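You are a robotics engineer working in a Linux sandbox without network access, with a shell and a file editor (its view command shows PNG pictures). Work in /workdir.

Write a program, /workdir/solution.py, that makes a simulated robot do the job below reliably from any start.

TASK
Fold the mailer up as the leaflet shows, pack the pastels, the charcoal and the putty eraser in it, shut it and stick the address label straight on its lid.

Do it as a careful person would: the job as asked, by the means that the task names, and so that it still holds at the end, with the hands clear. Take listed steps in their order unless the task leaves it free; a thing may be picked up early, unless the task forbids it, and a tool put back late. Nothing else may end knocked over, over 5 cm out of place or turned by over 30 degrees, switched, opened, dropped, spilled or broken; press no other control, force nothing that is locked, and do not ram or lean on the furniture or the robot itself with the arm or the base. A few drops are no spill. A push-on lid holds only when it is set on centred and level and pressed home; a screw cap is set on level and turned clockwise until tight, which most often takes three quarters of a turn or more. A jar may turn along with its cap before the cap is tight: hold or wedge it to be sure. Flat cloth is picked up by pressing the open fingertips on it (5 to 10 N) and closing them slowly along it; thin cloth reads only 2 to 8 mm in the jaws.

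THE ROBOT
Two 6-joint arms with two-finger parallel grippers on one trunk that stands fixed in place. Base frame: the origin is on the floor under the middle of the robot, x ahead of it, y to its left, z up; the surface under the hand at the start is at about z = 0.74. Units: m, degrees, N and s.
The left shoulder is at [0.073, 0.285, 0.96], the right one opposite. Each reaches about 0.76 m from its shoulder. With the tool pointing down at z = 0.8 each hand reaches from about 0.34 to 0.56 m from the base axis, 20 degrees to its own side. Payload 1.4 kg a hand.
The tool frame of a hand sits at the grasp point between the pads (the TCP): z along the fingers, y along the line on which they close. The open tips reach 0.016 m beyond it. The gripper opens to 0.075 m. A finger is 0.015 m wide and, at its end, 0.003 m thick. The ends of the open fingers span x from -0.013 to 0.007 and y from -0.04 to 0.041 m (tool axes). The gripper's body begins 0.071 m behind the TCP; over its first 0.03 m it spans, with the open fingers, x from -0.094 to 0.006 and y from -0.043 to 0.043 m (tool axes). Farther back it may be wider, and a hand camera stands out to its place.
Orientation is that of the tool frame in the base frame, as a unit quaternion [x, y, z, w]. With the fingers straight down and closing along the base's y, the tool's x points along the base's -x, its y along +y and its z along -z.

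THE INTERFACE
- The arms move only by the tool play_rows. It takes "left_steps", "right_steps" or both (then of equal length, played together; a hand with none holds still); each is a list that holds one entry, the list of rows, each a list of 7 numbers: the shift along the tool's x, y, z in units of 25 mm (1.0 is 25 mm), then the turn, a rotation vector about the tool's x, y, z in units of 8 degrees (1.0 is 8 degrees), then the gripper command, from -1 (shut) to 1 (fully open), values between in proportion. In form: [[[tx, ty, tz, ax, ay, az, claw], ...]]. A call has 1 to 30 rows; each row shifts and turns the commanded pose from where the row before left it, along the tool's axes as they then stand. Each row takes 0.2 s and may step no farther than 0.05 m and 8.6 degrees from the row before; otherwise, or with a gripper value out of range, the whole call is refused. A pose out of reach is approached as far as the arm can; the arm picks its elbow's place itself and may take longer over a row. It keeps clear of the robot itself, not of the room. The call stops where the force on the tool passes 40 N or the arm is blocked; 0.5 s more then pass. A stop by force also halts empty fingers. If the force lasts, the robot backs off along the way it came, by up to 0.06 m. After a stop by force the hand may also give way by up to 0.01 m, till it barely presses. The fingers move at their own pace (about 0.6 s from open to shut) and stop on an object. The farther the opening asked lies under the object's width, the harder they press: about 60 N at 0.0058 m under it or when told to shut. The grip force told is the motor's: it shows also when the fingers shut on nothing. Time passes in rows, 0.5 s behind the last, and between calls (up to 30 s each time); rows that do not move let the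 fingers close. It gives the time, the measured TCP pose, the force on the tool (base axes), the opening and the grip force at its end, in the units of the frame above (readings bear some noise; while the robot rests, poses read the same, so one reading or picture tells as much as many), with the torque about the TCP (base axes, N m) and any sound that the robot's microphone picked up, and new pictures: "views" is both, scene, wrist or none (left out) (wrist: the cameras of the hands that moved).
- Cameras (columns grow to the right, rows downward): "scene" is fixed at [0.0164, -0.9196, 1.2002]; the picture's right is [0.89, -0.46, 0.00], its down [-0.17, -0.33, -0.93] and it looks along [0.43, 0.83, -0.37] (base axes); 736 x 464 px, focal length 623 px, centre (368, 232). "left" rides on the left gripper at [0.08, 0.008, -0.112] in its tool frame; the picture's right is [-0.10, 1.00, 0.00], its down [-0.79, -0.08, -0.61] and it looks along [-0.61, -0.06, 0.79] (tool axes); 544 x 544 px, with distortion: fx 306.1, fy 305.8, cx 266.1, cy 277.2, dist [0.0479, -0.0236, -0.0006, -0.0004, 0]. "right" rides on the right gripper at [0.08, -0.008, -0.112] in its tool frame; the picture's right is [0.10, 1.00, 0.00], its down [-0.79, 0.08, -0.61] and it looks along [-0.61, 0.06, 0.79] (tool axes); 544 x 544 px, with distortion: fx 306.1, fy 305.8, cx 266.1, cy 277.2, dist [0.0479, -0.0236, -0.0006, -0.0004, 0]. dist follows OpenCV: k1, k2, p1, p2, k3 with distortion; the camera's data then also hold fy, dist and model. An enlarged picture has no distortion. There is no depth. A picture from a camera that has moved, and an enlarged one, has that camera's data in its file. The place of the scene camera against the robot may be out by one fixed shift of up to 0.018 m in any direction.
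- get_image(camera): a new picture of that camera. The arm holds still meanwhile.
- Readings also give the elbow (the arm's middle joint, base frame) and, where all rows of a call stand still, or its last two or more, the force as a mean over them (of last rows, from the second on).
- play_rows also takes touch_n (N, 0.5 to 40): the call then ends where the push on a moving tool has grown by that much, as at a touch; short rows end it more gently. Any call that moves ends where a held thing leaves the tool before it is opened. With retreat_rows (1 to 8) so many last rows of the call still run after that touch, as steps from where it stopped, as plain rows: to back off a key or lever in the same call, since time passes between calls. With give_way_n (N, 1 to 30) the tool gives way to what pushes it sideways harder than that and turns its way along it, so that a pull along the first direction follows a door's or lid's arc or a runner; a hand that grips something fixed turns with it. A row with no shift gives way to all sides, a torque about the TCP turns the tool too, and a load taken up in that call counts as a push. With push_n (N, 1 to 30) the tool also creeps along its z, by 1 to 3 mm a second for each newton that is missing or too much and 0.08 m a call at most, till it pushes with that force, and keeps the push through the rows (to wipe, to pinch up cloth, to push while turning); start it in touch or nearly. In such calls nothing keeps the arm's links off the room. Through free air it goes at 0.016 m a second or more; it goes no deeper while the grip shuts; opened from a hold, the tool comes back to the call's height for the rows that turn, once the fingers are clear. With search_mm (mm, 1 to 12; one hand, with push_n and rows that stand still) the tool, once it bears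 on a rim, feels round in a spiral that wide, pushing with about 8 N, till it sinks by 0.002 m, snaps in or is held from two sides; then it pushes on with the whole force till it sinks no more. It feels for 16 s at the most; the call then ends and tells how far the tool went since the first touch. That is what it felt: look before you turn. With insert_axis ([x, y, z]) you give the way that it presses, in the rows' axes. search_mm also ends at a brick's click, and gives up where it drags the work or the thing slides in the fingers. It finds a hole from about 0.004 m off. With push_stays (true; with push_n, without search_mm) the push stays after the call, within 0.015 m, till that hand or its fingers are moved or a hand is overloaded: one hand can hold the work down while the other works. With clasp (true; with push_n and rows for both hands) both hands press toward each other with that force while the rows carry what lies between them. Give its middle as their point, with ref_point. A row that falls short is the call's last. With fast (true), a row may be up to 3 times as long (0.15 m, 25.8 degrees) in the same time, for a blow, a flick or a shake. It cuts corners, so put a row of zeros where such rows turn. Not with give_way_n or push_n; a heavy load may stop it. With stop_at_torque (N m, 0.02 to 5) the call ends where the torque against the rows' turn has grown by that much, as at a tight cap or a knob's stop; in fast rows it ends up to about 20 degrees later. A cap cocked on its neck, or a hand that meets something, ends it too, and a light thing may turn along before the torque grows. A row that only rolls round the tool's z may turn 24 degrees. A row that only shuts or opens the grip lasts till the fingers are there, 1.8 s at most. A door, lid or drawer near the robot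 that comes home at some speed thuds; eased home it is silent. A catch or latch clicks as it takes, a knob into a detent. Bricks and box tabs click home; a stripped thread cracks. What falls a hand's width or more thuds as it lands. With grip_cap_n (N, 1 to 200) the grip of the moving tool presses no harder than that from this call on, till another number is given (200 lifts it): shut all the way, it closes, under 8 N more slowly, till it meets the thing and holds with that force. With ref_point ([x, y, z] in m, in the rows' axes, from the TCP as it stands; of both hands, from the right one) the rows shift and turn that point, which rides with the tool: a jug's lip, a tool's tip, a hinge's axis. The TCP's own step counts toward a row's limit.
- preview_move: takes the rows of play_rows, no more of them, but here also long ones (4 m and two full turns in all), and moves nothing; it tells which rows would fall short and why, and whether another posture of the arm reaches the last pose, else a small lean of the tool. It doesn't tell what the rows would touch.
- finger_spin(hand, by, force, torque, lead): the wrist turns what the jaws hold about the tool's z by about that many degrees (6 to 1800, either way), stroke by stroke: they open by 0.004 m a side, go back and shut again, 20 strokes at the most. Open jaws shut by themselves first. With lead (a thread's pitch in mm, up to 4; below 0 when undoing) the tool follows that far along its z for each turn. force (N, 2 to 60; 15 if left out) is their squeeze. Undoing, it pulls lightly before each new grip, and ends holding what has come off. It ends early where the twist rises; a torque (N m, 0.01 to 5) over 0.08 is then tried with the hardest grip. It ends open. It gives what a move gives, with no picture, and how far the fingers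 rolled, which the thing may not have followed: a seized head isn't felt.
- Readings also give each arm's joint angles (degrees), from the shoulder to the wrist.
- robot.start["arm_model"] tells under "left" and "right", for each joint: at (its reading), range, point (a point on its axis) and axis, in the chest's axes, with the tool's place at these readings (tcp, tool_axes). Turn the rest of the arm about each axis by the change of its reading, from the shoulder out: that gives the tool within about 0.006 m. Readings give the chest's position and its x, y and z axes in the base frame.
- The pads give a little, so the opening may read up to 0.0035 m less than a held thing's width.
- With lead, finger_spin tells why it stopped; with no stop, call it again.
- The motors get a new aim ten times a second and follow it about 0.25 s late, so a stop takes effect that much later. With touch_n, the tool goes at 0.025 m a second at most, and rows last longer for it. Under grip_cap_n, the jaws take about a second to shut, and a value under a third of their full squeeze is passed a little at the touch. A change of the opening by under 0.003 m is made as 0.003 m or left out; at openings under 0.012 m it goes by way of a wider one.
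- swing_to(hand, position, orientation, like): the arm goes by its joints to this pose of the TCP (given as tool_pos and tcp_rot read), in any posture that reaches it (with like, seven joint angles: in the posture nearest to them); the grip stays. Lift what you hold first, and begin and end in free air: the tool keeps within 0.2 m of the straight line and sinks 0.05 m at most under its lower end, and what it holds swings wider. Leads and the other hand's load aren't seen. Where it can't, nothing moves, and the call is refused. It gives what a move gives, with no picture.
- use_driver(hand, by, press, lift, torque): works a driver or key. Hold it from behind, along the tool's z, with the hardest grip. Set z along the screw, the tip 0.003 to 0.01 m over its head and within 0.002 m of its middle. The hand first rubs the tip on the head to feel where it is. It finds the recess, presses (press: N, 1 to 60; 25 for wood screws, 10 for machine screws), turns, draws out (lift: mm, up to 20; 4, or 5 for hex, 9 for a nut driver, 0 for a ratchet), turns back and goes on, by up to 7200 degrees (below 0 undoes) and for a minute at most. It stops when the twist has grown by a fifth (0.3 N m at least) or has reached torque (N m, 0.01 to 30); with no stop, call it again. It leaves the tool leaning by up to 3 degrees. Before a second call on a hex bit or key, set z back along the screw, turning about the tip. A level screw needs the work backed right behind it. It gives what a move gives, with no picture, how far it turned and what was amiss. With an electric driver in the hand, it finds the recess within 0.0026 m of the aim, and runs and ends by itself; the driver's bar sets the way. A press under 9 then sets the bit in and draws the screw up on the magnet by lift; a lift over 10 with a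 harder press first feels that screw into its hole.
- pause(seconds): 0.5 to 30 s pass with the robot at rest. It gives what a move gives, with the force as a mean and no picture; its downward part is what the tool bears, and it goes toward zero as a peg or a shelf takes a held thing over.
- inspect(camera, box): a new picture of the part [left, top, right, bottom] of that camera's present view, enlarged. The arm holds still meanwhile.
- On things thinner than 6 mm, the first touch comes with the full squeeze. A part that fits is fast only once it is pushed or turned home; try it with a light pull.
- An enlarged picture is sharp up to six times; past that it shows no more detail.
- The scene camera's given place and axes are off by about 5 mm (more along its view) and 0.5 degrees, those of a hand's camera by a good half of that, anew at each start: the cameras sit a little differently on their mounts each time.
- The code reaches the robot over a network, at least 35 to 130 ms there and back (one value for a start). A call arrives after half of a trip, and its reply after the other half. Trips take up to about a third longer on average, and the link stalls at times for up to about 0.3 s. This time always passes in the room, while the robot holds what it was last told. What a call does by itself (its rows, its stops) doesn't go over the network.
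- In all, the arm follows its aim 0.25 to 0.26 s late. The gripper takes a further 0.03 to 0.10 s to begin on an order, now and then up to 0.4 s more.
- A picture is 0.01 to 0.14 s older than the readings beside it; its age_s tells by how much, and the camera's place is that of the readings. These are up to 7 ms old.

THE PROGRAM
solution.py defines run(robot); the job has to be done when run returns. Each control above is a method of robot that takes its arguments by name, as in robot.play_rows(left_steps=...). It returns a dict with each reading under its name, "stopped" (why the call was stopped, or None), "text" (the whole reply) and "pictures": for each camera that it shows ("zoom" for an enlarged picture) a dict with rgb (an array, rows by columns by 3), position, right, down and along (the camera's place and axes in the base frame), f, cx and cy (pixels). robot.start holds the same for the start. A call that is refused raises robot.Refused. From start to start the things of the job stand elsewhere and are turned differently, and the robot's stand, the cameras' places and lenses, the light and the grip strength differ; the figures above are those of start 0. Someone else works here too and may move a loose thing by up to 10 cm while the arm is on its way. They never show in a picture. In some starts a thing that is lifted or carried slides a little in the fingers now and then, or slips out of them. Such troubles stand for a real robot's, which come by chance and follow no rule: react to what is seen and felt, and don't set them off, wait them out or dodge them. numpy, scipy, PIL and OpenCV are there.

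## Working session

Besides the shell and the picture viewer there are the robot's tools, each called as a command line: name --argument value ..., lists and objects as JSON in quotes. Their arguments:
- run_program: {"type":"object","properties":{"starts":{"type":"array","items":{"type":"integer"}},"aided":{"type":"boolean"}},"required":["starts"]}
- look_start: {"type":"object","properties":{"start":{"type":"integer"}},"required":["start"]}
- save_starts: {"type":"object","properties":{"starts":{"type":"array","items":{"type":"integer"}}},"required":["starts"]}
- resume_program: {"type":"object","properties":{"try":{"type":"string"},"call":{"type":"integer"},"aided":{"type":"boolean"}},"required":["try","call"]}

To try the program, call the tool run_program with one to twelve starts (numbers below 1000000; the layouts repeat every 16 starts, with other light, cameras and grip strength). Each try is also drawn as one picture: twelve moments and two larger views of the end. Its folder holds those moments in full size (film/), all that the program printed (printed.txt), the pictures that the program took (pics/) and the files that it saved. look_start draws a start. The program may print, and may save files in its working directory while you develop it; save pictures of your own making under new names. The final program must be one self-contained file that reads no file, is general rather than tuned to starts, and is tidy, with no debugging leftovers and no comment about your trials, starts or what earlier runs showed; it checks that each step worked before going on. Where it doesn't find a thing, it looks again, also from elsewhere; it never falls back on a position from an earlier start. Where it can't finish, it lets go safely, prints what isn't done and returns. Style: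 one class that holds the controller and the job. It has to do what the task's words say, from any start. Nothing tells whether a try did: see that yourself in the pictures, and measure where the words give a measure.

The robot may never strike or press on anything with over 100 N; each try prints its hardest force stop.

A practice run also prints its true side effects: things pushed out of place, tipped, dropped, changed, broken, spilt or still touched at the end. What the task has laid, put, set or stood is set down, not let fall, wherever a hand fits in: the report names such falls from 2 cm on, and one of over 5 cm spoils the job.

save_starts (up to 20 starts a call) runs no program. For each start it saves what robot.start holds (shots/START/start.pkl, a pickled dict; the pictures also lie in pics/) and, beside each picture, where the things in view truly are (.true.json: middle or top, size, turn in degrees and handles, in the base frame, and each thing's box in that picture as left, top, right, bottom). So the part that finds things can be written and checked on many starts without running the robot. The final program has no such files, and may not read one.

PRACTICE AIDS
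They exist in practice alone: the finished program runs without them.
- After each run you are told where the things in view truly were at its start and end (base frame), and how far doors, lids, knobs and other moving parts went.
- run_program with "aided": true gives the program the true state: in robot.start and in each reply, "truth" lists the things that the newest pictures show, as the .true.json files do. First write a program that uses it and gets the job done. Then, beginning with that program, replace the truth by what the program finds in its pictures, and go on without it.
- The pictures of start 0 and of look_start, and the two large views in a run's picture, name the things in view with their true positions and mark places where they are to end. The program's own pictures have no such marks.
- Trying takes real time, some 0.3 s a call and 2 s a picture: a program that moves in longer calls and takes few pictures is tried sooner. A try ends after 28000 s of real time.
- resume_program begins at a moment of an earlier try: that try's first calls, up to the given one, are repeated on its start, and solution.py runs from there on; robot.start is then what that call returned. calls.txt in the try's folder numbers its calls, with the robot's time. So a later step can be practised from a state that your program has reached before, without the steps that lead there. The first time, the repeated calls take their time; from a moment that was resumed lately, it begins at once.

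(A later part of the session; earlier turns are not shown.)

View /workdir/v/ends.png

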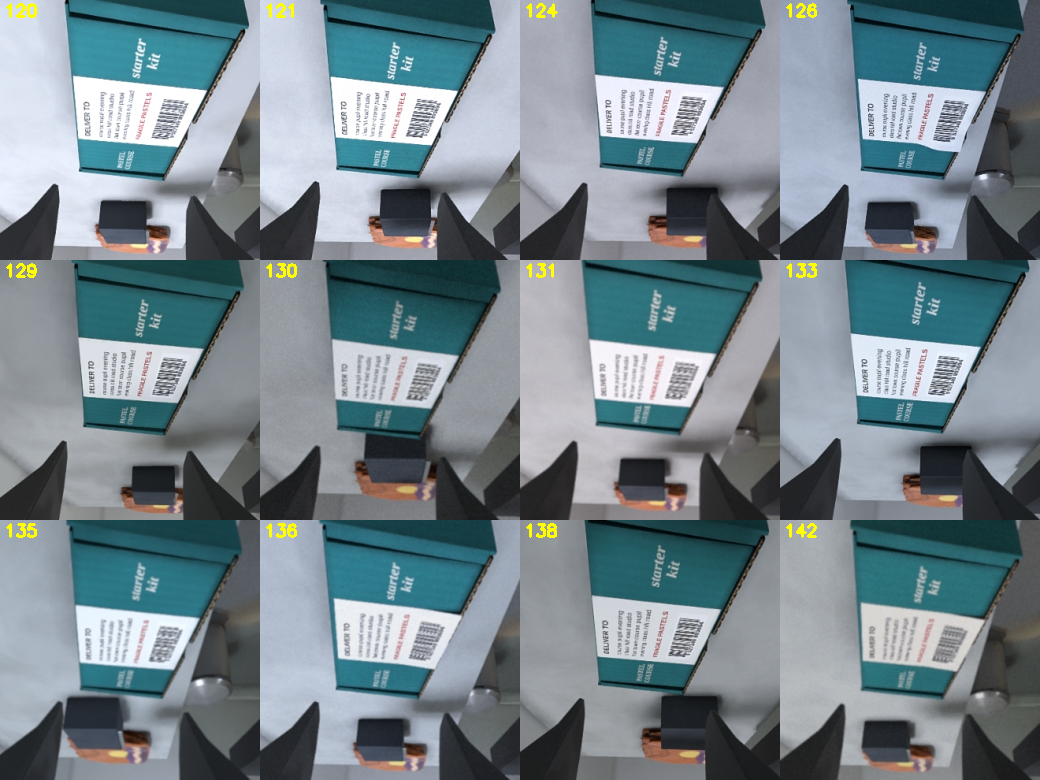

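```bash
cd /workdir && cat dev/fold.py
```

```text
    # ------------------------------------------------------------ ways to handle card

    def crease(self, name, **angles):
        """A crease's frame (mm) in the mailer's: x along it, y toward its flap when flat, z to the inner side."""
        panel = PANELS[name]
        frame = panel_poses({**self.angles, **angles})[panel.parent] @ pose(
            panel.pivot, np.column_stack([panel.axis, np.cross(UP, panel.axis), UP]))
        return pose(frame[:3, 3] / MM, frame[:3, :3])

    def hover(self, h, point, R, height=110, **options):
        self.glide({h: self.at((point[0], point[1], height), R)}, **options)

    def hold(self, h, point, R, force=22, height=110):
        """Pins the mailer to the table with the shut fingertips."""
        self.hover(h, point, R, height, jaws=0)
        self.move({h: self.at((*point, 10), R)}, rest=1)
        self.move({h: [self.at((*point, 2), R), self.pressing(h, (*point, 3), R, (0, 0, -force))]}, speed=0.04)
        self.pin = np.array([*point, 3.0])
        self.note(h, 'hold')

    def lift_off(self, *hands, height=110):
        """Takes the load off the hands, then lifts them straight up."""
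        rests = {h: self.hand(h) for h in hands}
        self.move({h: [shifted(T, (0, 0, 5 * MM)), shifted(T, (0, 0, TABLE + height * MM - apply(T, POINT)[2]))]
                   for h, T in rests.items()})

    def toward_pin(self, point, force, most=0.6):
        """The force, with its level part turned toward the finger that holds the mailer so that this won't spin."""
        level, way = force * (1, 1, 0), unit((self.pin - point) * (1, 1, 0))
        side = np.cross(UP, level)
        return force + side * np.clip(way @ side / max(way @ level, 1e-6), -most, most)

    def drag(self, goal, across, level):
        """Slides the mailer to `goal` under a fingertip of each hand, `across` from its middle and at that `level` (mm)."""
        ahead = {h: 350 + level - apply(self.mailer, (s * across * MM, 0, 0))[0] / MM for h, s in SIDE.items()}
        spots = {h: np.array([s * across, np.clip(ahead[h], -40, max(40, ahead[h] - level - 55)), level]) for h, s in SIDE.items()}
        R = {h: ry(SIDE[h] * 10) @ rx(5) @ down(-90) for h in HANDS}
        self.glide({h: self.at(spots[h] + (0, 0, 100 - level / 2), R[h]) for h in HANDS}, jaws=0, rest=2)
        self.locate("right")
        self.move({h: self.at(spots[h] + (0, 0, 7), R[h]) for h in HANDS}, rest=1)
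        self.move({h: [self.pressing(h, spots[h], R[h], -force * UP) for force in (4, 14)] for h in HANDS}, speed=0.04)
        start, paths, touch = self.mailer, {h: [] for h in HANDS}, {h: self.tip(h) * MM for h in HANDS}
        for u in np.linspace(0, 1, 6):
            self.mailer = blend(start, goal, u)
            for h in HANDS:
                way = (apply(goal, touch[h]) - apply(start, touch[h])) @ self.mailer[:3, :3]
                pull = 7 * way / max(np.linalg.norm(way), 10 * MM)
                paths[h].append(self.pressing(h, touch[h] / MM, R[h], pull - 15 * UP))
        self.mailer = start
        self.move(paths, speed=0.08, rest=1)
        self.mailer = goal
        for _ in range(5):
            miss = {h: (apply(goal, touch[h]) - apply(self.hand(h), POINT)) * (1, 1, 0) for h in HANDS}
            if max(map(np.linalg.norm, miss.values())) < 3 * MM:
                break
            self.move({h: shifted(self.goal[h], miss[h]) for h in HANDS}, speed=0.05)
        self.lift_off(*HANDS, height=110 + level / 2)

    def at_home(self, within):
        miss = inv(self.home) @ self.mailer
        return np.linalg.norm(miss[:2, 3]) < within * MM and abs(yaw_of(miss)) < within / 2.8

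    def slide_home(self, across, level, within):
        for _ in range(4):
            if self.at_home(within):
                return
            self.drag(self.home, across, level)
            self.park("left")
            self.side_view("right")
        require(self.at_home(1.5 * within), "the mailer won't slide to its working place")

    def pry(self, h, name, along, edge, upright, rise, slack=2.5, press=28):
        """Lifts a flat flap with one hand: a fingertip pins the card at the crease, the other squeezes the flap's
        cut edge, and the hand rolls about the first."""
        C, gap = self.crease(name), min(edge + 6, 74)
        axis, out = C[:3, 0], C[:3, 1]
        side = np.sign(upright[:, 1] @ out)
        corner = -0.007 * np.sign(upright[2, 0]) * (abs(upright[2, 0]) > 0.1)
        outer, R = np.array([corner, side * gap / 2 * MM, TIP]), turn(axis, -2.4) @ upright
        middle, foot, doubt = outer * (1, 0, 1), apply(C, (along, edge + slack, -1.5)), {}

        def rolled(angle):
            return self.pressing(h, pin, turn(axis, angle) @ R, -press * UP, inner, crease_moment(name, angle) * axis)

        self.glide({h: self.at(foot + 100 * UP, rx(15) @ R, outer)}, jaws=gap)
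        for bias in (1.2, 1.2, 1.5, 0.9, 1.2, 1.5):
            self.move({h: self.at(foot + 30 * UP, R, outer)}, jaws=gap, rest=2)
            self.locate(h, **doubt)
            if self.angles[name] > 9:
                return
            over, doubt = self.at(foot + 7 * UP, R, outer), {name: (0, 30)}
            self.move({h: over}, speed=0.08, rest=1)
            self.settle(h, over, local=outer)
            spot = apply(inv(self.mailer) @ self.goal[h], middle) / MM * (1, 1, 0) - 1.5 * UP
            self.move({h: self.at(spot, R, middle)}, speed=0.03)
            self.note(h, 'touch', outer)
            spot = spot + max(self.force(h)[2] - 15, 0) / 4 * UP
            self.move({h: [self.pressing(h, spot, R, (3 - press) * UP, middle, moment * axis) for moment in (0.3, bias)]},
                      speed=0.03, rest=1)
            self.note(h, 'down', outer)
            self.move({h: shifted(self.goal[h], np.clip(self.force(h)[2] - press, -6, 4) / 2 * MM * UP)})
            self.jaws(h, gap - 20, grip_cap_n=9, rest=6)
            inner = np.array([corner, -side * self.gap(h) / 2, TIP])
            pin, spare = self.tip(h, inner) * (1, 1, 0) + 3 * UP, self.gap(h) / MM - edge
            self.note(h, 'pinned', inner)
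            if spare > -5:
                flex = self.goal[h][:3, 3] - rolled(0)[:3, 3]
                for angles, squeeze in (((2, 4, 8), 9), (np.linspace(8, rise, 13), 13)):
                    self.turning({h: [shifted(rolled(angle), flex * (1 - angle / rise)) for angle in angles]},
                                 [{name: angle} for angle in angles], speed=0.06, rest=1, grip_cap_n=squeeze)
                    self.note(h, 'pried' if squeeze > 9 else 'lifted', inner)
                if self.gap(h) > (edge - 9) * MM:
                    self.dwell(h, 'held', 8)
                    self.angles[name] = 15
                    return
            self.angles[name] = 0
            self.withdraw(h, opening=gap, by=25)
            foot = foot + out * (2.5 if edge + spare < gap - 16 else min(spare + 1.5, 0))
        raise Unfinished(f"the {name} flap can't be lifted")

    def hook(self, h, name, along, edge, upright, end, depth=12):
        """Hooks the shut fingers behind the edge of a flap that stands a little up, and pulls it up to `end`."""
        C, begin = self.crease(name), self.angles[name]
        axis, out = C[:3, 0], C[:3, 1]

        def behind(angle, off=0.0):
            roll = turn(axis, np.interp(angle, (10, 40, 100), (0, 3, 55)))
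            point = apply(C @ pose(R=rx(angle)), (along, edge, -1.5)) + roll @ ((3.5 + off) * out - depth * UP)
            return point + UP * max(0, 3 - point[2]), roll @ upright

        point, R = behind(begin, 2)
        self.hover(h, point, R, height=60 + 2.5 * point[2], jaws=0)
        self.move({h: self.at(point + 35 * UP, R)}, rest=2)
        self.locate(h, **{name: (0, begin + 25)})
        begin = self.angles[name]
        point, R = behind(begin, 2)
        self.move({h: self.at(point + 20 * UP, R)}, rest=1)
        self.settle(h, self.at(point + 20 * UP, R))
        self.move({h: self.at(point, R)}, speed=0.05, rest=1)
        self.note(h, 'behind')
        angles, path = np.linspace(begin, end, 11), []
        for angle in angles:
            point, R = behind(angle)
            pull = max(crease_moment(name, angle, begin) / (edge * MM), 2)
            force = C[:3, :3] @ rx(angle) @ (0, -pull * np.interp(angle, (70, 100), (1, 2)), pull)
            path.append(self.pressing(h, point, R, self.toward_pin(point, force, np.interp(angle, (70, 100), (0.6, 0)))))
        self.turning({h: path}, [{name: angle} for angle in angles], speed=0.06)
        for _ in range(3):
            miss = (self.tip(h) - point) @ out + 4
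            self.note(h, 'hooked %.0f' % miss)
            if miss < 3:
                break
            self.move({h: shifted(self.goal[h], self.mailer[:3, :3] @ out * -min(1.5 * miss, 12) * MM)}, speed=0.05, rest=1)
        lag = np.linalg.norm(apply(self.goal[h], POINT) - apply(self.hand(h), POINT))
        require(lag > 12 * MM, f"the fingers have slipped off the {name} wall")

    def turning(self, paths, states, **options):
        """Moves the hands while the creases pass through these states."""
        self.move(paths, **options)
        self.angles.update(states[-1])

    def withdraw(self, h, opening, by):
        """Unloads a hand, opens it and draws it back along its fingers."""
        T = self.hand(h)
        self.move({h: [T @ pose((0, 0, -2 * MM))] * 4}, jaws=[self.opening[h]] * 3 + [opening], speed=0.1, rest=2)
        self.move({h: T @ pose((0, 0, -by * MM))}, grip_cap_n=200)

    def fold(self, h, name, along, edge, upright, end, leans=(0, 20)):
        """Gets under a flap that stands a little up and carries it round to the angle `end`."""
        C = self.crease(name)
        out = C[:3, 1]
        self.hover(h, apply(C, (along, edge + 10, 0)), turn(C[:3, 0], -leans[0]) @ upright, jaws=0, rest=2)
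        self.locate(h, **{name: (0, 100)})
        begin = self.angles[name]
        depth = min(14.0, edge * np.sin(np.radians(begin)) - 6.5)
        path, angles = [], np.linspace(begin, end, int((end - begin) / 9) + 2)
        for angle in angles:
            flap = C @ pose(R=rx(angle))
            R = turn(C[:3, 0], -np.interp(angle, (begin, 70), leans)) @ upright
            slant = np.radians(max(80 - angle, 0))
            point = apply(flap, (along, edge - depth * np.cos(slant), -3.5 - depth * np.sin(slant)))
            force = flap[:3, :3] @ (0, -2, crease_moment(name, angle, begin) / ((edge - depth / 2) * MM))
            path.append(self.pressing(h, point, R, self.toward_pin(point, force)))
            if angle == begin:
                self.move({h: self.at(point + 13 * out + 20 * UP, R)})
                self.move({h: self.at(point + 11 * out, R)}, speed=0.05)
        self.turning({h: path}, [{name: angle} for angle in angles], speed=0.08)
        self.dwell(h, 'folded')
        back = [apply(C @ pose(R=rx(angle)), (along, reach, -3.5)) for angle, reach in
                ((end - 20, edge - depth + 3), (end - 45, edge), (end - 65, edge + 25))]
        self.turning({h: [self.at(point, R) for point in back]},
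                     [{name: angle} for angle in (end - 20, end - 45, 0.6 * end)], speed=0.1)
        self.note(h, 'let go')

    def dwell(self, h, tag, seconds=20):
        self.take(self.robot.pause(seconds=seconds))
        self.note(h, tag)

    def held(self, grip, **angles):
        """The hand's pose in the mailer's frame (mm) when it has `grip` and the creases stand at `angles`."""
        T = panel_poses({**self.angles, **angles})[grip.panel] @ grip.pose
        return T[:3, 3] / MM, T[:3, :3]

    def pinch(self, h, grip, opening=45, **angles):
        """Comes down along a flap and takes it by its faces, which sets its crease to `angles`."""
        now, (point, R) = self.held(grip)[0], self.held(grip, **angles)
        self.glide({h: self.at(now - 100 * R[:, 2], R)}, jaws=opening, grip_cap_n=200)
        self.move({h: self.at(now, R)}, rest=1)
        self.holding[h] = grip.panel
        self.turning({h: [self.at(point, R)]}, [angles], jaws=0, speed=0.04, rest=3)
        self.note(h, 'pinched')
        require(MM < self.gap(h) < 9 * MM, f"the fingers have missed the {grip.panel} panel")

    def against(self, name, angle, spot, R, off=0.0):
        """Where the shut fingertips are when they lie against a flap's outer face at `spot` of the flat blank."""
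        P = panel_poses({**self.angles, name: angle})[name]
        ribs = RIBS @ R.T @ P[:3, :3] + np.array([*spot, 0]) * MM
        over = inside(PANELS[name].shape, ribs[:, :2])
        return apply(P, (spot[0] * MM, spot[1] * MM, -ribs[over, 2].max() - off * MM)) / MM, P[:3, 2]

    def push_round(self, h, name, spot, turned, end, way_in):
        """Pushes a flap that stands in the air round its crease and holds it there till the fold has set."""
        rest = self.angles[name]
        radius = np.linalg.norm(np.cross(np.array([*spot, 1.5]) * MM - PANELS[name].pivot, PANELS[name].axis))
        start = self.against(name, rest, spot, turned(rest), off=15)[0]
        self.glide({h: self.at(start + way_in, turned(rest))}, jaws=0)
        self.move({h: self.at(start, turned(rest))}, rest=1)
        self.note(h, 'behind')
        angles, path = np.linspace(rest, end, int((end - rest) / 10) + 2), []
        for angle in angles:
            point, normal = self.against(name, angle, spot, turned(angle))
            path.append(self.pressing(h, point, turned(angle), normal * crease_moment(name, min(angle - rest, 50)) / radius))
        self.turning({h: path}, [{name: angle} for angle in angles], speed=0.08)
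        for _ in range(3):
            miss = (point - self.tip(h)) @ normal
            self.note(h, 'miss %.0f' % miss)
            if miss < 2:
                break
            self.move({h: shifted(self.goal[h], self.mailer[:3, :3] @ normal * min(1.5 * miss, 12) * MM)}, speed=0.05)
        self.dwell(h, 'bent')
        angles = np.linspace(end, 0.6 * end - 15, 6)[1:]
        self.turning({h: [self.at(self.against(name, angle, spot, turned(angle))[0], turned(angle)) for angle in angles]},
                     [{name: max(angle, 0.6 * end)} for angle in angles])
        self.move({h: shifted(self.goal[h] @ pose((0, 0, -35 * MM)), 25 * MM * UP)})
        self.note(h, 'let go')

    def clamp(self, h, lean=25, front=89):
        """Holds the mailer by its front wall, slides it to its working place and presses it to the table."""
        s, upright = SIDE[h], 89 if self.locked else 92
        if self.holding.get(h) != "front":
            self.release(*HANDS)
            self.clamping = grip_on("front", (s * 45, -105), (-s * np.tan(np.radians(lean)), 1), (s, 0))
            self.pinch(h, self.clamping, front=upright)
        elif self.at_home(10) and h not in self.adrift:
            return
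        self.carrier, grip = None, self.clamping
        self.mailer = self.home
        self.move({h: self.at(*self.held(grip, front=upright))}, speed=0.06, rest=1)
        self.settle(h, self.goal[h], within=3 * MM)
        self.turning({h: [self.pressing(h, *self.held(grip, front=front), -18 * UP)]}, [{"front": front}], speed=0.04)
        self.attach(h)
        self.pin = self.held(grip)[0]
        self.note(h, 'clamped')

    def release(self, *hands):
        """Has these hands let go of the front wall or the lid and stand back."""
        for h in hands:
            panel = self.holding.pop(h, None)
            if self.carrier and self.carrier[0] == h:
                self.carrier = None
            if panel == "lid":
                T, way = self.hand(h), (self.mailer[:3, 0] * SIDE[h] * 95 + 35 * UP) * MM
                upright = pose(T[:3, 3], self.at(*self.held(LID_GRIP[h], back=88, lid=-8))[:3, :3])
                self.move({h: T}, jaws=75, rest=3)
                self.move({h: shifted(upright, way)})
            elif panel:
                self.withdraw(h, opening=35, by=60 if panel == "front" else 75)
            self.park(h)

    def leave(self, h, height=150):
        self.lift_off(h, height=height)
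        self.park(h)

    # ------------------------------------------------------------ the steps

    def square_up(self):
        """Lays the blank square between the label feeder and the goods; one whose lid would catch on the leaflet is
        turned short of it first."""
        if self.label is None:
            self.find_label()
        if apply(self.mailer, WING_CORNER)[1] < self.label[1, 3] - 0.497:
            self.work_at(min(0.37, self.label[0, 3] - 0.02))
            self.slide_home(130, 3, within=10)
        self.work_at(0.37)
        self.slide_home(130, 3, within=7)

    def work_at(self, x, aside=0.0, yaw=-90):
        y = self.label[1, 3] - 0.35
        self.home = flat_pose(min(x, self.label[0, 3] + 0.08), np.clip(y + aside, min(y, -0.09), max(y, 0.13)), yaw)

    def front_wall(self, h):
        g, s = OTHER[h], SIDE[h]
        if self.angles["front"] < 9:
            if not self.at_home(10):
                self.square_up()
            self.park(g)
            self.pry(h, "front", -s * 40, 70.3, ry(s * 25) @ down(90 - 90 * s), 39, slack=0.5)
            self.withdraw(h, opening=75, by=25)
            self.glide({h: self.at((s * 60, -90, 130), down(90 - 90 * s))}, rest=2)
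            self.locate(h, front=(0, 40))
            self.park(h)
            require(self.angles["front"] > 8, "the front wall has fallen flat again")
        self.hold(g, (-s * 42, 24), rx(5) @ ry(-s * 38) @ down(90 + 90 * s), height=110)
        self.fold(h, "front", -s * 32, 70.3, ry(s * 30) @ down(90 - 90 * s), 156)
        self.leave(h, 130)
        self.lift_off(g, height=130)
        self.angles.update(fearL=-26, fearR=-26)
        self.side_view(g, front=(0, 125))
        require(self.angles["front"] > 72, "the front wall doesn't stand")

    def fold_ear(self, h, name, spot, turned, way_in, look):
        """Bends an ear so far that it springs back to nearly square."""
        look(h, **{name: (-50, 110 if self.angles[name] > 20 else 25)})
        for end in (142, 149):
            if self.angles[name] < 81.5:
                self.push_round(h, name, spot, turned, end if self.angles[name] > 66 else 142, way_in)
                self.lift_off(h, height=120)
                look(h, **{name: (-50, 120)})
        require(self.angles[name] > 72, "an ear isn't folded in")

    def front_ear(self, h):
        s = SIDE[h]

        def turned(angle):
            swing, out, forward = (np.interp(angle, (-30, 10, 40, 120), k)
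                                   for k in ((64, 42, 35, 35), (28, 32, 35, 35), (3, 10, 8, 0)))
            return rx(forward) @ ry(s * out) @ down(-90 + s * swing)

        self.work_at(0.405)
        self.clamp(OTHER[h], front=87)
        self.fold_ear(h, "fear" + h[0].upper(), (s * 135, -85), turned, (s * 40, 0, 60), self.side_view)

    def back_wall(self, h):
        """One hand pulls the wall upright by its ear; the other then takes the lid by a wing and bends the wall over."""
        g, s = OTHER[h], SIDE[h]
        self.work_at(0.37)
        if self.angles["back"] < 66:
            if g not in self.holding:
                self.level_floor(g)
            self.clamp(g, front=92)
            self.park(h)
            if self.angles["back"] < 9:
                self.pry(h, "back", s * 108, 67.6, down(90 - 90 * s), 38)
                self.withdraw(h, opening=75, by=32)
            self.hook(h, "back", s * 116, 67, ry(s * 25) @ down(90 - 90 * s), 104)
            self.angles["back"] = 98
            taken = any(self.tried(self.catch_lid, g) for _ in range(2))
            eased = {h: self.hand(h) @ pose((0, 0, -3 * MM))}
            self.move({**eased, g: self.propping(g, 98, 0, 50, 12)} if taken else eased, speed=0.05)
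            self.move({h: self.goal[h] @ pose((0, 0, -40 * MM))})
            self.leave(h, 170)
            require(taken, "the lid can't be caught")
        else:
            self.take_lid(g)
        self.note(g, 'has it')
        states = np.linspace((98, 0), (140, -34), 6)[1:]
        self.turning({g: [self.propping(g, a, b, 0.55 * a, 14) for a, b in states]},
                     [{"back": a, "lid": b} for a, b in states], speed=0.06)
        self.dwell(g, 'bent')
        states = np.linspace((140, -34), (92, -24), 6)[1:]
        self.turning({g: [self.propping(g, a, b, 82, 12) for a, b in states]},
                     [{"back": a, "lid": b} for a, b in states], speed=0.06, rest=2)
        self.note(g, 'propped')
        self.attach(g)

    def level_floor(self, h):
        """Presses the floor to the table, as a blank with a bent back crease may rock over onto its lid."""
        self.hold(h, (0, 5), rx(5) @ down(-90), force=5, height=125)
        self.lift_off(h, height=150)
        self.side_view(h, back=(0, 70))

    def catch_lid(self, h):
        self.release(h)
        self.tried(self.side_view, h, back=(60, 115), lid=(-15, 15))
        self.pinch(h, LID_GRIP[h], 75)

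    def take_lid(self, h):
        if self.holding.get(h) != "lid":
            self.release(*HANDS)
            self.pinch(h, LID_GRIP[h], 75, back=88, lid=-8)
        elif h not in self.adrift:
            return
        self.carrier = None
        self.turning({h: [self.propping(h, 92, -24, 82, 12)]}, [{"back": 92, "lid": -24}], speed=0.05)
        self.attach(h)

    def propping(self, h, back, lid, rest, weight):
        """The pose in which a hand that pinches the lid holds the back wall at an angle and presses it to the table."""
        point, R = self.held(LID_GRIP[h], back=back, lid=lid)
        wall, hinge = crease_moment("back", back, rest), crease_moment("lid", lid)
        arm = rx(back) @ (0, 0.0711, 0)
        force = np.array([0, (-weight * arm[1] - wall + hinge) / arm[2], -weight])
        moment = np.array([hinge, 0, 0]) - np.cross(point * MM - arm - (point[0] * MM, 0.059, 0), force)
        return self.pressing(h, point, R, force, moment=moment)

    def prop(self, h):
        """Holds the mailer by its lid, with the back wall upright, and slides it to its working place."""
        self.take_lid(h)
        self.side_view(OTHER[h], back=(50, 115), lid=(-40, 30))
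        if not self.at_home(8):
            self.carrier = None
            self.move({h: self.propping(h, 90, -24, 86, 2)}, speed=0.05, rest=1)
            self.mailer = self.home
            self.move({h: self.propping(h, 90, -24, 86, 2)}, speed=0.04, rest=1)
            self.settle(h, self.at(*self.held(LID_GRIP[h], back=90, lid=-24)), within=4 * MM, tries=2)
            self.note(h, 'slid home')
            self.turning({h: [self.propping(h, 92, -24, 82, 12)]}, [{"back": 92, "lid": -24}], speed=0.05, rest=1)
            self.attach(h)
            self.note(h, 'rehomed')

    def true_up(self, h, **doubt):
        """Looks at the back wall, which the other hand holds, and has that hand set it upright."""
        g = OTHER[h]
        for _ in range(4):
            self.side_view(h, back=(50, 115), lid=(-40, 30), **doubt)
            miss = self.angles["back"] - (88.5 if self.angles["bear" + h[0].upper()] > 66 else 87)
            if abs(miss) < 2.5:
                break
            self.carrier = None
            self.move({g: shifted(self.goal[g], self.mailer[:3, 1] * np.clip(miss, -12, 12) * MM)}, speed=0.04)
            self.attach(g)

    def back_ear(self, h, look):
        s = SIDE[h]

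        def turned(angle):
            swing, out, forward = (np.interp(angle, (-15, 25, 70, 120), k)
                                   for k in ((-20, -5, 30, 55), (52, 56, 45, 45), (-8, 18, 32, 24)))
            return rx(forward) @ ry(s * out) @ down(-90 + s * swing)

        self.fold_ear(h, "bear" + h[0].upper(), (s * 134, 97), turned, (s * 42, -5, 32), look)

    def beside(self, h, x, z, lean, push=0, lift=0, deep=False):
        """A pose over a side; in a `deep` one the whole inner wall fits between the fingers."""
        s, (y, R) = SIDE[h], (-22, rx(-10) @ OVER_SIDE) if deep else (-8, OVER_SIDE)
        return self.pressing(h, (s * x, y, z), ry(s * lean) @ R, np.array([s * push, 0, lift]))

    def trace(self, h, way, deep=False, **options):
        names = [part + h[0].upper() for part in ("outer", "top", "inner")]
        self.turning({h: [self.beside(h, *row[:3], *row[4:6], deep) for row in way]},
                     [dict(zip(names, row[6:])) for row in way], jaws=[row[3] for row in way], **options)

    def raise_side(self, h):
        """Pries the side's end up, gets a finger behind it and swings the whole side up."""
        name = "inner" + h[0].upper()
        if self.angles[name] < 9:
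            self.pry(h, name, 8 * SIDE[h], 68, OVER_SIDE, 42, slack=3.5)
            self.withdraw(h, opening=75, by=30)
        self.glide({h: self.beside(h, 225, 100, 0)}, jaws=72, grip_cap_n=200, rest=2)
        self.locate(h, **{name: (0, 40)})
        require(self.angles[name] > 8, "the inner wall has fallen flat again")
        start = self.beside(h, *RAISING[0, :3])
        self.move({h: shifted(start, 30 * MM * UP)})
        self.move({h: start}, speed=0.06, rest=1)
        self.settle(h, start, within=1.5 * MM, tries=2)
        self.note(h, 'behind')
        self.trace(h, RAISING[1:], speed=0.06)
        self.note(h, 'raised')

    def crease_side(self, h):
        """Pinches the side down to the crease at its top and bends it there, so that it will fold at both creases."""
        self.glide({h: self.beside(h, *RAISING[-1, :3], deep=True)})
        self.trace(h, CREASING[:1], deep=True, speed=0.08, rest=1)
        self.note(h, 'inserted')
        self.settle(h, self.goal[h], within=2 * MM, tries=1)
        self.jaws(h, 0, rest=4)
        self.note(h, 'pinched')
        require(MM < self.gap(h) < 9 * MM, f"the fingers have missed the {h} side")
        self.trace(h, CREASING[1:], deep=True, speed=0.06)
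        self.note(h, 'creased')

    def roll_side(self, h):
        """One finger rolls the inner wall over the ears while the other backs the outer wall; both then squeeze it home."""
        self.glide({h: self.beside(h, *ROLLING[0, :3])}, jaws=60, grip_cap_n=200)
        self.trace(h, ROLLING[1:], speed=0.045, rest=3)
        self.note(h, 'forked')
        self.trace(h, [(95, 15, 0, 0, 0, 0, 90, 80, 100)], rest=5)
        self.note(h, 'squeezed')
        self.jaws(h, 0, grip_cap_n=14, rest=2)
        for forces in (10, 18), (22, 27):
            self.trace(h, [(95, 12, 0, 0, 0, -force, 90, 85, 95) for force in forces], speed=0.03, rest=1)
            self.note(h, 'slid')
            if self.clicks:
                break
        self.withdraw(h, opening=30, by=90)

    def side_wall(self, h):
        outer, top, inner = (self.angles[part + h[0].upper()] for part in ("outer", "top", "inner"))
        self.park(h)
        if outer < 15:
            self.raise_side(h)
            self.crease_side(h)
        elif top + inner < 45:
            self.glide({h: self.beside(h, 215, 135, 33)}, jaws=60, grip_cap_n=200)
            self.crease_side(h)
        self.roll_side(h)

    def press_side(self, h):
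        s, names = SIDE[h], [part + h[0].upper() for part in ("outer", "top", "inner")]
        R = rx(8) @ down(90 - 90 * s)
        self.glide({h: self.at((s * 95, 0, 100), R)}, jaws=0)
        self.move({h: self.at((s * 95, 0, 81), R)}, rest=1)
        self.turning({h: [self.pressing(h, (s * 94, 0, 74), R, -force * UP) for force in (5, 28)]},
                     [dict(zip(names, (90, 88, 92)))] * 2, speed=0.03, rest=1)
        self.note(h, 'pressed')
        self.lift_off(h, height=130)

    def side(self, h):
        """Folds a back ear in and rolls that side over its ears, while the other hand holds the mailer."""
        g, tag = OTHER[h], h[0].upper()
        if self.locked:
            self.work_at(min(0.37, self.label[0, 3] + 0.04), SIDE[h] * 0.04, -94 if h == "right" else -90)
            self.clamp(g, front=86)
        else:
            self.prop(g)
        look = self.side_view if self.locked else self.true_up
        if self.angles["bear" + tag] < 66:
            self.back_ear(h, look)
        else:
            look(h)
        if self.locked:
            self.work_at(0.37, SIDE[h] * 0.04)
            self.clamp(g, front=86)
        else:
            self.move({g: shifted(self.goal[g], -4 * MM * UP)})
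        self.clicks = 0
        self.side_wall(h)
        if self.locked:
            self.release(g)
        for _ in range(2):
            self.press_side(h)
            if self.clicks:
                break
        else:
            self.angles.update({"top" + tag: 35, "inner" + tag: 70})
            self.side_view(h, **{"outer" + tag: (0, 95)})
            require(self.angles["outer" + tag] > 80, f"the {h} side's tabs haven't clicked home")
        self.lock(front=89.4, back=89.5, **{part + tag: angle for part, angle in SIDE_HOME.items()})
        self.park(h)
        self.release(g)
        self.side_view(h, lid=(-40, 30))

    def lock(self, **angles):
        self.angles.update(angles)
        self.locked.update(angles)
```

```bash
cd /workdir && ls runs/113_start126 | grep -v ck_ ; ls runs/113_start126/pics | tail -12; tail -22 runs/113_start126/log.txt | cut -c1-260; cat dev/ends.py
```

```text
calls.txt
film
film.png
log.txt
pics
printed.txt
solution.py
view_030.pkl
view_038.pkl
view_040.pkl
view_049.pkl
view_053.pkl
view_066.pkl
view_072.pkl
view_082.pkl
view_093.pkl
view_102.pkl
view_114.pkl
view_123.pkl
view_130.pkl
view_145.pkl
view_155.pkl
view_167.pkl
view_169.pkl
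view_172.pkl
view_175.pkl
view_184.pkl
view_189.pkl
view_203.pkl
view_231.pkl
view_239.pkl
view_248.pkl
view_257.pkl
view_263.pkl
view_276.pkl
view_304.pkl
view_315.pkl
view_343.pkl
view_351.pkl
view_379.pkl
view_407.pkl
view_426.pkl
view_428.pkl
view_437.pkl
view_449.pkl
view_458.pkl
view_464.pkl
view_472.pkl
view_475.pkl
view_486.pkl
view_488.pkl
view_500.pkl
view_503.pkl
555_right.json
555_right.png
556_right.json
556_right.png
558_left.json
558_left.png
563_left.json
563_left.png
572_right.json
572_right.png
641_right.json
641_right.png
482 home r p 3.0,-42.3,64.8 d 22,-29,-23 F 2,-2,22 g0 M(0.38,-0.01,0.741,-93.0,t0) 
486 SEE r 0.70/302 mv -8.9,-1.3,0.9 err -9,-2,1 lid=87(92) topR=86(89)
===== 16 lay the label on the lid call 486 t 1242.4 13:40:21
488 SEE r 0.88/188 mv 3.6,2.4,0.1 err -6,1,1 topR=86(89)
500 SEE r 0.76/287 mv -3.6,1.5,-0.4 err -6,-0,1 topR=86(89)
502 SIGHT label -0.04 456,45,-137 true 448,430,815,-90,0
503 SEE r 0.77/266 mv 0.5,-4.1,-0.0 err -6,-4,1 topR=86(89)
505 SIGHT label 0.85 443,437,-90 true 448,430,815,-90,0
510 label off [-1.979 -0.815  1.051] 46 0
513 at label l p -393.5,-70.1,74.9 d -2,4,1 F -2,1,-1 g50 M(0.391,0.037,0.741,-103.0,t0) 
515 label pinched l p -391.9,-67.3,89.9 d -2,-2,-4 F -0,3,-1 g0 
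519 slip [-1.109  2.202  0.822] 0.8256826917346574
521 laid l p 9.0,-31.0,90.3 d -1,3,-1 F -2,2,3 g0 
===== 17 press the label on call 528 t 1316.0 13:41:58
538 dab r p 34.4,44.1,77.0 d 2,-1,4 F 1,-0,-2 g0 M(0.39,0.038,0.741,-103.0,t0) 
547 dab r p 35.5,24.5,77.8 d 2,-1,3 F 3,-1,-1 g0 
556 dab r p 36.0,5.5,76.5 d 1,-0,3 F 1,-0,-2 g0 
565 dab r p 34.4,-13.0,77.6 d 3,-1,1 F -1,1,-0 g0 
574 dab r p 35.8,-33.5,74.4 d 1,-0,4 F 0,1,-3 g0 
583 dab r p 37.1,-53.8,73.8 d 0,1,4 F 1,1,-2 g0 
586 SIGHT label 0.79 382,36,-102 true 387,29,815,-102,2
586 on lid [ 9.    -3.991] 0.4999999999999972
"montage of the last hand picture of each start of a run"
import sys,glob,cv2,numpy as np
ims=[]
for d in sorted(glob.glob(f'/workdir/runs/{sys.argv[1]}_*')):
    f=sorted(glob.glob(d+'/pics/*_right.png'))[-1]
    im=cv2.resize(cv2.imread(f)[0:330,110:440],(260,260),interpolation=cv2.INTER_AREA)
    cv2.putText(im,d.split('start')[-1],(4,16),0,0.55,(0,255,255),2); ims.append(im)
while len(ims)%4: ims.append(0*ims[0])
cv2.imwrite('/workdir/v/ends.png',np.vstack([np.hstack(ims[i:i+4]) for i in range(0,len(ims),4)]))
```

```bash
cd /workdir && cat dev/fin.py
```

```text
    # ------------------------------------------------------------ the goods

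    def present_tray(self):
        """Slides the open mailer to where the right hand can load it."""
        self.home = flat_pose(0.39, np.clip(self.label[1, 3] - 0.355, -0.025, 0), -90)
        self.clamp("left" if self.mailer[1, 3] > 0 else "right")
        self.release(*HANDS)
        self.side_view("right", lid=(-45, 15))

    def grip_for(self, name, top):
        """A grip that the right hand can take with the thing in view: its turn on the thing's top, the hand's pose in
        that turned frame, and the thing's size along and across the fingers."""
        length, width, height = PRINTS[name].size
        for lean in (8, -12) if length < 60 else (8, 0):
            for yaw in (90, 270, 0, 180) if length < 60 else (0, 180):
                grip = SimpleNamespace(turn=pose(R=rz(yaw)), size=(width, length) if yaw % 180 else (length, width),
                                       pose=hand_at(np.array([PACKING[name][0], 0, 4.5 - height]) * MM, ry(lean) @ down(0)))
                goal = top @ grip.turn @ grip.pose
                if (goal @ MOUNTS["right"])[0, 3] > PLATFORM_FRONT and self.can_reach("right", goal):
                    return grip
        raise Unfinished(f"the {name} can't be reached")

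    def feel_down(self, h, level):
        """Lowers the fingertips until they, or what they hold, touch down at about this level, and takes the load off."""
        low = shifted(self.goal[h], (level - 6 * MM - apply(self.hand(h), POINT)[2]) * UP)
        self.move({h: shifted(low, 18 * MM * UP)}, speed=0.1)
        self.move({h: low}, speed=0.04, rest=1)
        self.move({h: shifted(low, max(apply(self.hand(h), POINT)[2] - level + 6 * MM, 0) * UP)})

    def take_hold(self, name, top, grip, beyond=0.0):
        """Shuts the fingers on a thing's sides, so far (mm) `beyond` the grip's place, and gives the hand's pose."""
        h, relative = "right", grip.turn @ shifted(grip.pose, (beyond * MM, 0, 0))
        self.glide({h: shifted(top @ grip.turn @ grip.pose, 60 * MM * UP)}, jaws=75)
        self.move({h: shifted(self.goal[h], -32 * MM * UP)}, rest=2)
        top = self.sight(h, name, top, least=0.5, reach=20, swing=12)
        require(top is not None, f"the camera has lost the {name}")
        self.move({h: shifted(top @ relative, 22 * MM * UP)}, jaws=grip.size[1] + 23, rest=1)
        self.settle(h, self.goal[h], within=1.5 * MM, tries=2)
        self.feel_down(h, BOARD)
        self.move({h: shifted(self.goal[h], 3 * MM * UP)})
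        self.jaws(h, 0, grip_cap_n=PACKING[name][1], rest=7)
        self.note(h, 'gripped')
        return top @ relative

    def make_room(self, name, top, grip):
        """Where other goods lie too near a thing for the fingers, slides it away by a free end; gives its top's new pose."""
        h, (length, width), frame = "right", grip.size, top @ grip.turn @ pose((PACKING[name][0] * MM, 0, 0))
        here = np.clip(top[:2, 3], np.min(GOODS_PLACES, 0), np.max(GOODS_PLACES, 0))
        others = {other: self.search(h, other, [here], top[2, 3], least=0.55, reach=120)
                  for other in list(PACKING)[list(PACKING).index(name) + 1:]}
        rims = np.vstack([np.empty((0, 3))] + [apply(inv(frame) @ T, rim(other)[0]) / MM
                                               for other, T in others.items() if T is not None])

        def room(beyond):
            near = rims[np.abs(rims[:, 0] - beyond + 3) < 15, 1]
            return np.array([np.min(s * near[s * near > 0] - width / 2, initial=48) for s in (-1, 1)])

        if room(0).min() > 19:
            return top
        places = np.linspace(2 - length / 2, length / 2 - 2, 30) - PACKING[name][0]
        self.take_hold(name, top, grip, max(places, key=lambda beyond: min(room(beyond).min(), 20) - abs(beyond) / 100))
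        aside = frame[:3, 1] * np.diff(room(0)) / 2 * MM
        self.move({h: shifted(self.goal[h], aside + 2 * MM * UP)}, speed=0.04, rest=1)
        self.note(h, 'aside')
        self.jaws(h, width + 9, grip_cap_n=200, rest=2)
        self.move({h: shifted(self.goal[h], 60 * MM * UP)})
        return shifted(top, aside)

    def put_in(self, name, top):
        """Carries a thing over the mailer's side and sets it on the floor, the hand leaning away from the nearer wall."""
        h, grip, (end, row) = "right", self.grip_for(name, top), PACKING[name][2]
        length, width = grip.size
        place = self.mailer @ pose(np.array([end + length / 2, row, 2 + PRINTS[name].size[2]]) * MM, rx(row / 2.2))
        over = place @ pose(98 * MM * UP) @ grip.pose

        def check_hold():
            if self.gap(h) < 10 * MM:
                self.set_down = None
            require(abs(self.gap(h) / MM - width) < 6, f"the fingers don't hold the {name}")

        around = self.take_hold(name, self.make_room(name, top, grip), grip)
        self.set_down = h, around
        self.move({h: shifted(around, (TABLE + 0.12 - around[2, 3]) * UP)}, speed=0.1)
        check_hold()
        self.glide({h: shifted(over, self.mailer[:3, 0] * (0.28 - (end + length / 2) * MM))})
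        check_hold()
        self.move({h: over}, rest=1)
        self.note(h, 'over')
        self.set_down = h, place @ grip.pose
        self.settle(h, over, within=1.5 * MM, tries=2)
        self.move({h: shifted(self.goal[h], place[:3, 2] * -72 * MM)}, speed=0.1)
        check_hold()
        self.feel_down(h, TABLE + 9 * MM)
        self.note(h, 'set')
        self.jaws(h, width + 9, grip_cap_n=200, rest=2)
        self.set_down = None
        self.move({h: shifted(self.goal[h], place[:3, 2] * 98 * MM)})

    def pack(self, name):
        h, height = "right", PRINTS[name].size[2] * MM
        top = self.search(h, name, GOODS_PLACES, BOARD + height)
        if top is not None and (np.abs(inv(self.mailer) @ top)[:2, 3] > (0.095, 0.06)).any():
            self.put_in(name, top)
        self.side_view(h, lid=(-45, 15))
        self.glide({h: self.facing((95, -25, 275), (15, 0, 20))}, jaws=75, rest=2)
        top = self.sight(h, name, self.mailer @ pose((CARD + height) * UP), least=0.45, reach=70)
        require(top is not None, f"the {name} can't be seen in the mailer")
        x, y = (inv(self.mailer) @ top)[:2, 3] / MM
        self.say('in mailer', round(x), round(y))
        if name == "charcoal" and -4 < y < 32:
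            self.nudge_back(x, y - PRINTS[name].size[1] / 2)

    def nudge_back(self, x, face):
        """Slides what has been set down to the back wall, which leaves the front of the floor free."""
        h, R = "right", ry(8) @ down(0)
        self.hover(h, (x, face - 15), R, jaws=0)
        self.move({h: self.at((x, face - 15, 32), R)}, rest=1)
        self.move({h: [self.at((x, face - 15, 9), R), self.at((x, 23, 9), R)]}, speed=0.04, rest=1)
        self.note(h, 'nudged')
        self.move({h: [self.at((x, 0, z), R) for z in (20, 130)]})
        self.side_view(h, lid=(-45, 15))

    # ------------------------------------------------------------ the label

    def find_label(self):
        places = LABEL_PLACES if self.label is None else [self.label[:2, 3]] + LABEL_PLACES
        label = self.search("left", "label", places, FEEDER, swing=24)
        require(label is not None, "the label can't be found")
        self.label = label

    def on_label(self, pitch=46, twist=0):
        """How the left hand is turned on the label: where that lies near the robot's body, it leans away from this."""
        return rx(pitch) @ rz(twist) @ ry(np.interp(self.label[0, 3], (0.315, 0.34), (-38, -30))) @ down(0)

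    def take_label(self):
        """Pinches the end that overhangs the feeder and lifts the label off."""
        def by(y, z, steeper=0):
            return self.label @ hand_at(np.array([-4, y, z]) * MM, self.on_label(pitch - steeper, twist), CORNER)

        way_in = (-36, 70, 6), (-43, 34, 6), (-45, 14, 6), (-37, 0)
        self.find_label()
        self.jaws("left", 50, rest=1)
        for pitch, twist in LABEL_GRIPS:
            if self.can_reach("left", *(shifted(by(*row), (-5 * MM, 0, 0)) for row in way_in)):
                break
        self.glide({"left": by(*way_in[0])})
        self.move({"left": by(*way_in[1])}, speed=0.08, rest=2)
        seen = fit_label(self.look("left"), [self.label], np.array([10 * MM] * 3 + [0.04] * 3))
        require(seen is not None, "the label isn't where it was seen")
        self.say('label off', (apply(inv(self.label) @ seen, (0, -0.04, 0)) - (0, -0.04, 0)) / MM, pitch, twist)
        self.label = shifted(self.label, apply(seen, (0, -0.04, 0)) - apply(self.label, (0, -0.04, 0)))
        self.move({"left": [by(*row) for row in way_in[2:]]}, speed=0.05, rest=1)
        self.settle("left", self.goal["left"], within=1.5 * MM, tries=2)
        self.note("left", 'at label', CORNER)
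        self.jaws("left", 40)
        self.set_down = "left", by(-38, 14)
        self.move({"left": [by(-37, 3), by(-37, 10)]}, jaws=[18, 0], speed=0.01, rest=3)
        self.note("left", 'label pinched', CORNER)
        self.move({"left": [by(-34, 35), by(-20, 80), by(-10, 125)]}, speed=0.05)

    def lay_label(self):
        """Measures how the label hangs in the fingers, sets its far edge on the lid and lays it down from there."""
        def holding(y, z):
            return self.at((7, y, 72 + z), self.on_label(), CORNER)

        pinched = inv(holding(0, 0)) @ self.mailer @ pose(np.array([11, 0, 72]) * MM, rx(-54.5))
        hangs = [pinched @ pose(R=rz(angle)) @ pose((0, 37 * MM, 0)) for angle in (0, -12, 12, -24, 24)]
        spread = np.array([6 * MM, 5 * MM, 2 * MM, 0.04, 0.02, 0.12])
        self.glide({"left": holding(-25, 125)})
        for y in (-25, -10, -35):
            self.move({"left": holding(y, 92)}, speed=0.06, rest=3)
            seen = fit_label(self.look("right"), [self.hand("left") @ T for T in hangs], spread, free=84)
            if seen is not None:
                break
        require(seen is not None, "the label isn't in the fingers")
        slip = inv(self.hand("left") @ hangs[0]) @ seen
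        self.say('slip', slip[:3, 3] / MM, yaw_of(slip))
        mend = hangs[0] @ inv(flat_pose(*slip[:2, 3], yaw_of(slip), 0)) @ inv(hangs[0])
        way = [holding(y, z) @ mend for y, z in LAYING]
        way = [T for T in way if self.over_lid(T)]
        self.move({"left": holding(LAYING[0][0], 92) @ mend}, speed=0.06, rest=1)
        self.move({"left": way}, speed=0.03, rest=1)
        self.set_down = None
        self.note("left", 'laid', CORNER)
        R = rx(5) @ ry(28) @ down(0)
        self.glide({"right": self.at((50, 30, 125), R)}, jaws=0)
        self.dab((5, 30), R)
        self.jaws("left", 16, rest=3)
        self.move({"left": [shifted(way[-1], self.mailer[:3, :3] @ k * MM) for k in ((0, -42, 2), (0, -48, 54))]}, speed=0.04)
        self.park("left")
        self.lift_off("right", height=90)

    def over_lid(self, T):
        """Whether a hand in this pose keeps clear of the shut mailer."""
        points = np.vstack([(hull[:, None] * u + hull * (1 - u)).reshape(-1, 3) for hull in hand_hulls(0.016) for u in (0.25, 0.5)])
        return not (np.abs(apply(inv(self.mailer) @ T, points)) < (0.098, 0.057, 0.069)).all(1).any()

    def dab(self, spot, R):
        z = 72 + 0.04 * spot[1] + 7 * abs(R[2, 0])
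        self.move({"right": self.at((*spot, z + 12), R)}, speed=0.1)
        self.move({"right": [self.at((*spot, z - 1), R), self.pressing("right", (*spot, z), R, -9 * UP)]}, speed=0.05, rest=1)

    def label_on_lid(self):
        self.glide({"right": self.facing((200, 20, 260), (13, 10, 85))}, jaws=75, rest=2)
        return self.sight("right", "label", self.mailer @ pose(72 * MM * UP), least=0.15, reach=40, swing=30)

    def stick_label(self):
        self.home = flat_pose(0.39, 0.04, -102)
        self.slide_home(75, 74, within=14)
        if self.label_on_lid() is None:
            self.tried(self.locate, "right")
            self.take_label()
            self.lay_label()

    def press_label(self):
        """Presses the label on from its far end to its near one, and checks how it lies."""
        R = rx(8) @ ry(12) @ down(0)
        self.glide({"right": self.at((11, 40, 100), R)}, jaws=0)
        for y in np.linspace(47.5, -47.5, 6):
            for x in (11, -13, 35):
                self.dab((x, y), R)
                self.move({"right": shifted(self.hand("right"), 10 * MM * UP)})
            self.note("right", 'dab')
        self.lift_off("right", height=150)
        label = self.label_on_lid()
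        require(label is not None, "the label isn't seen on the lid")
        self.say('on lid', (inv(self.mailer) @ label)[:2, 3] / MM, yaw_of(inv(self.mailer) @ label))
        require(abs(yaw_of(inv(self.mailer) @ label)) < 8, "the label lies askew")
        self.park("right")

    # ------------------------------------------------------------ the whole job

    def stand_back(self, h):
        """Opens a hand a little and takes it up and away, leaning it as the arm's reach asks."""
        self.withdraw(h, opening=self.gap(h) / MM + 12, by=15)
        R = (inv(self.mailer) @ self.hand(h))[:3, :3]
        point = (self.tip(h) - 50 * R[:, 2]) * (1, 1, 0) + 175 * UP
        goals = [self.at(point, rx(lean) @ R) for lean in (0, 15, 30)]
        self.glide({h: max(goals, key=lambda T: min(any_inverse(self.chain[h], self.errors[h], T)[1], 3))})

    def let_go(self, keep=()):
        """Sets down what a hand carries and takes the hands clear, but for one that has a panel to `keep`."""
        if self.set_down:
            (h, T), self.set_down = self.set_down, None
            self.move({h: [shifted(T, max(0.0, self.goal[h][2, 3] - T[2, 3]) * UP), T]}, speed=0.08)
        for h in sorted(HANDS, key=lambda h: h in self.holding):
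            if h not in self.holding and np.abs(self.aimed[h] - PARKED).max() > 1 and self.tip(h)[2] < 165:
                self.stand_back(h)
            if self.holding.get(h) not in keep or not MM < self.gap(h) < 9 * MM:
                self.release(h)

    def look_again(self, creases):
        """Finds the mailer anew, and how the creases that were last worked on stand."""
        doubt = {name: (-45, 125) for name in creases if name not in self.locked}
        for h in HANDS if any(name.endswith("L") for name in creases) else HANDS[::-1]:
            if h not in self.holding:
                if self.tried(self.side_view, h, **doubt):
                    return
                self.park(h)

    def tried(self, action, *args, **options):
        try:
            action(*args, **options)
            return True
        except (Unfinished, self.robot.Refused, np.linalg.LinAlgError) as trouble:
            print("Trouble:", trouble)
            self.troubled(trouble)
            return False

    def attempt(self, step, creases):
        for keep in [("front", "lid")] * 2 + [()] * 3:
            if self.tried(step):
                return True
            if self.mailer is not None:
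                if not self.tried(self.let_go, keep):
                    self.tried(self.let_go)
                self.tried(self.look_again, creases)
        return False

    def steps(self):
        """The job: each step's name, its method and the creases that it works on."""
        h, g = HANDS if self.home is None or self.label[1, 3] > min(0.355, self.label[0, 3]) else HANDS[::-1]
        H, G = h[0].upper(), g[0].upper()
        return [("find the mailer", self.survey, []),
                ("lay the blank square", self.square_up, []),
                ("fold up the front wall", partial(self.front_wall, h), ["front"]),
                ("fold in one front ear", partial(self.front_ear, g), ["front", "fear" + G]),
                ("fold in the other front ear", partial(self.front_ear, h), ["front", "fear" + H]),
                ("fold up the back wall", partial(self.back_wall, h), ["back", "lid"]),
                ("roll in one side", partial(self.side, h), ["back", "lid", "outer" + H, "inner" + H]),
                ("roll in the other side", partial(self.side, g), ["outer" + G, "inner" + G]),
                ("set the mailer ready", self.present_tray, ["lid"]),
                *[(f"pack the {name}", partial(self.pack, name), ["lid"]) for name in PACKING],
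                ("fold the tuck flap", self.fold_tuck, ["lid", "tuck"]),
                ("fold the right wing", partial(self.fold_wing, "right"), ["lid", "wingR"]),
                ("fold the left wing", partial(self.fold_wing, "left"), ["lid", "wingL"]),
                ("shut the lid", self.shut, ["lid", "tuck"]),
                ("lay the label on the lid", self.stick_label, []),
                ("press the label on", self.press_label, [])]

    def run(self, first=0):
        for i in range(first, len(self.steps())):
            name, step, creases = self.steps()[i]
            self.starting(i, name)
            if not self.attempt(step, creases):
                print("Not done:", "; ".join(name for name, _, _ in self.steps()[i:]))
                return
        print("The mailer is folded, packed, shut and labelled.")
```

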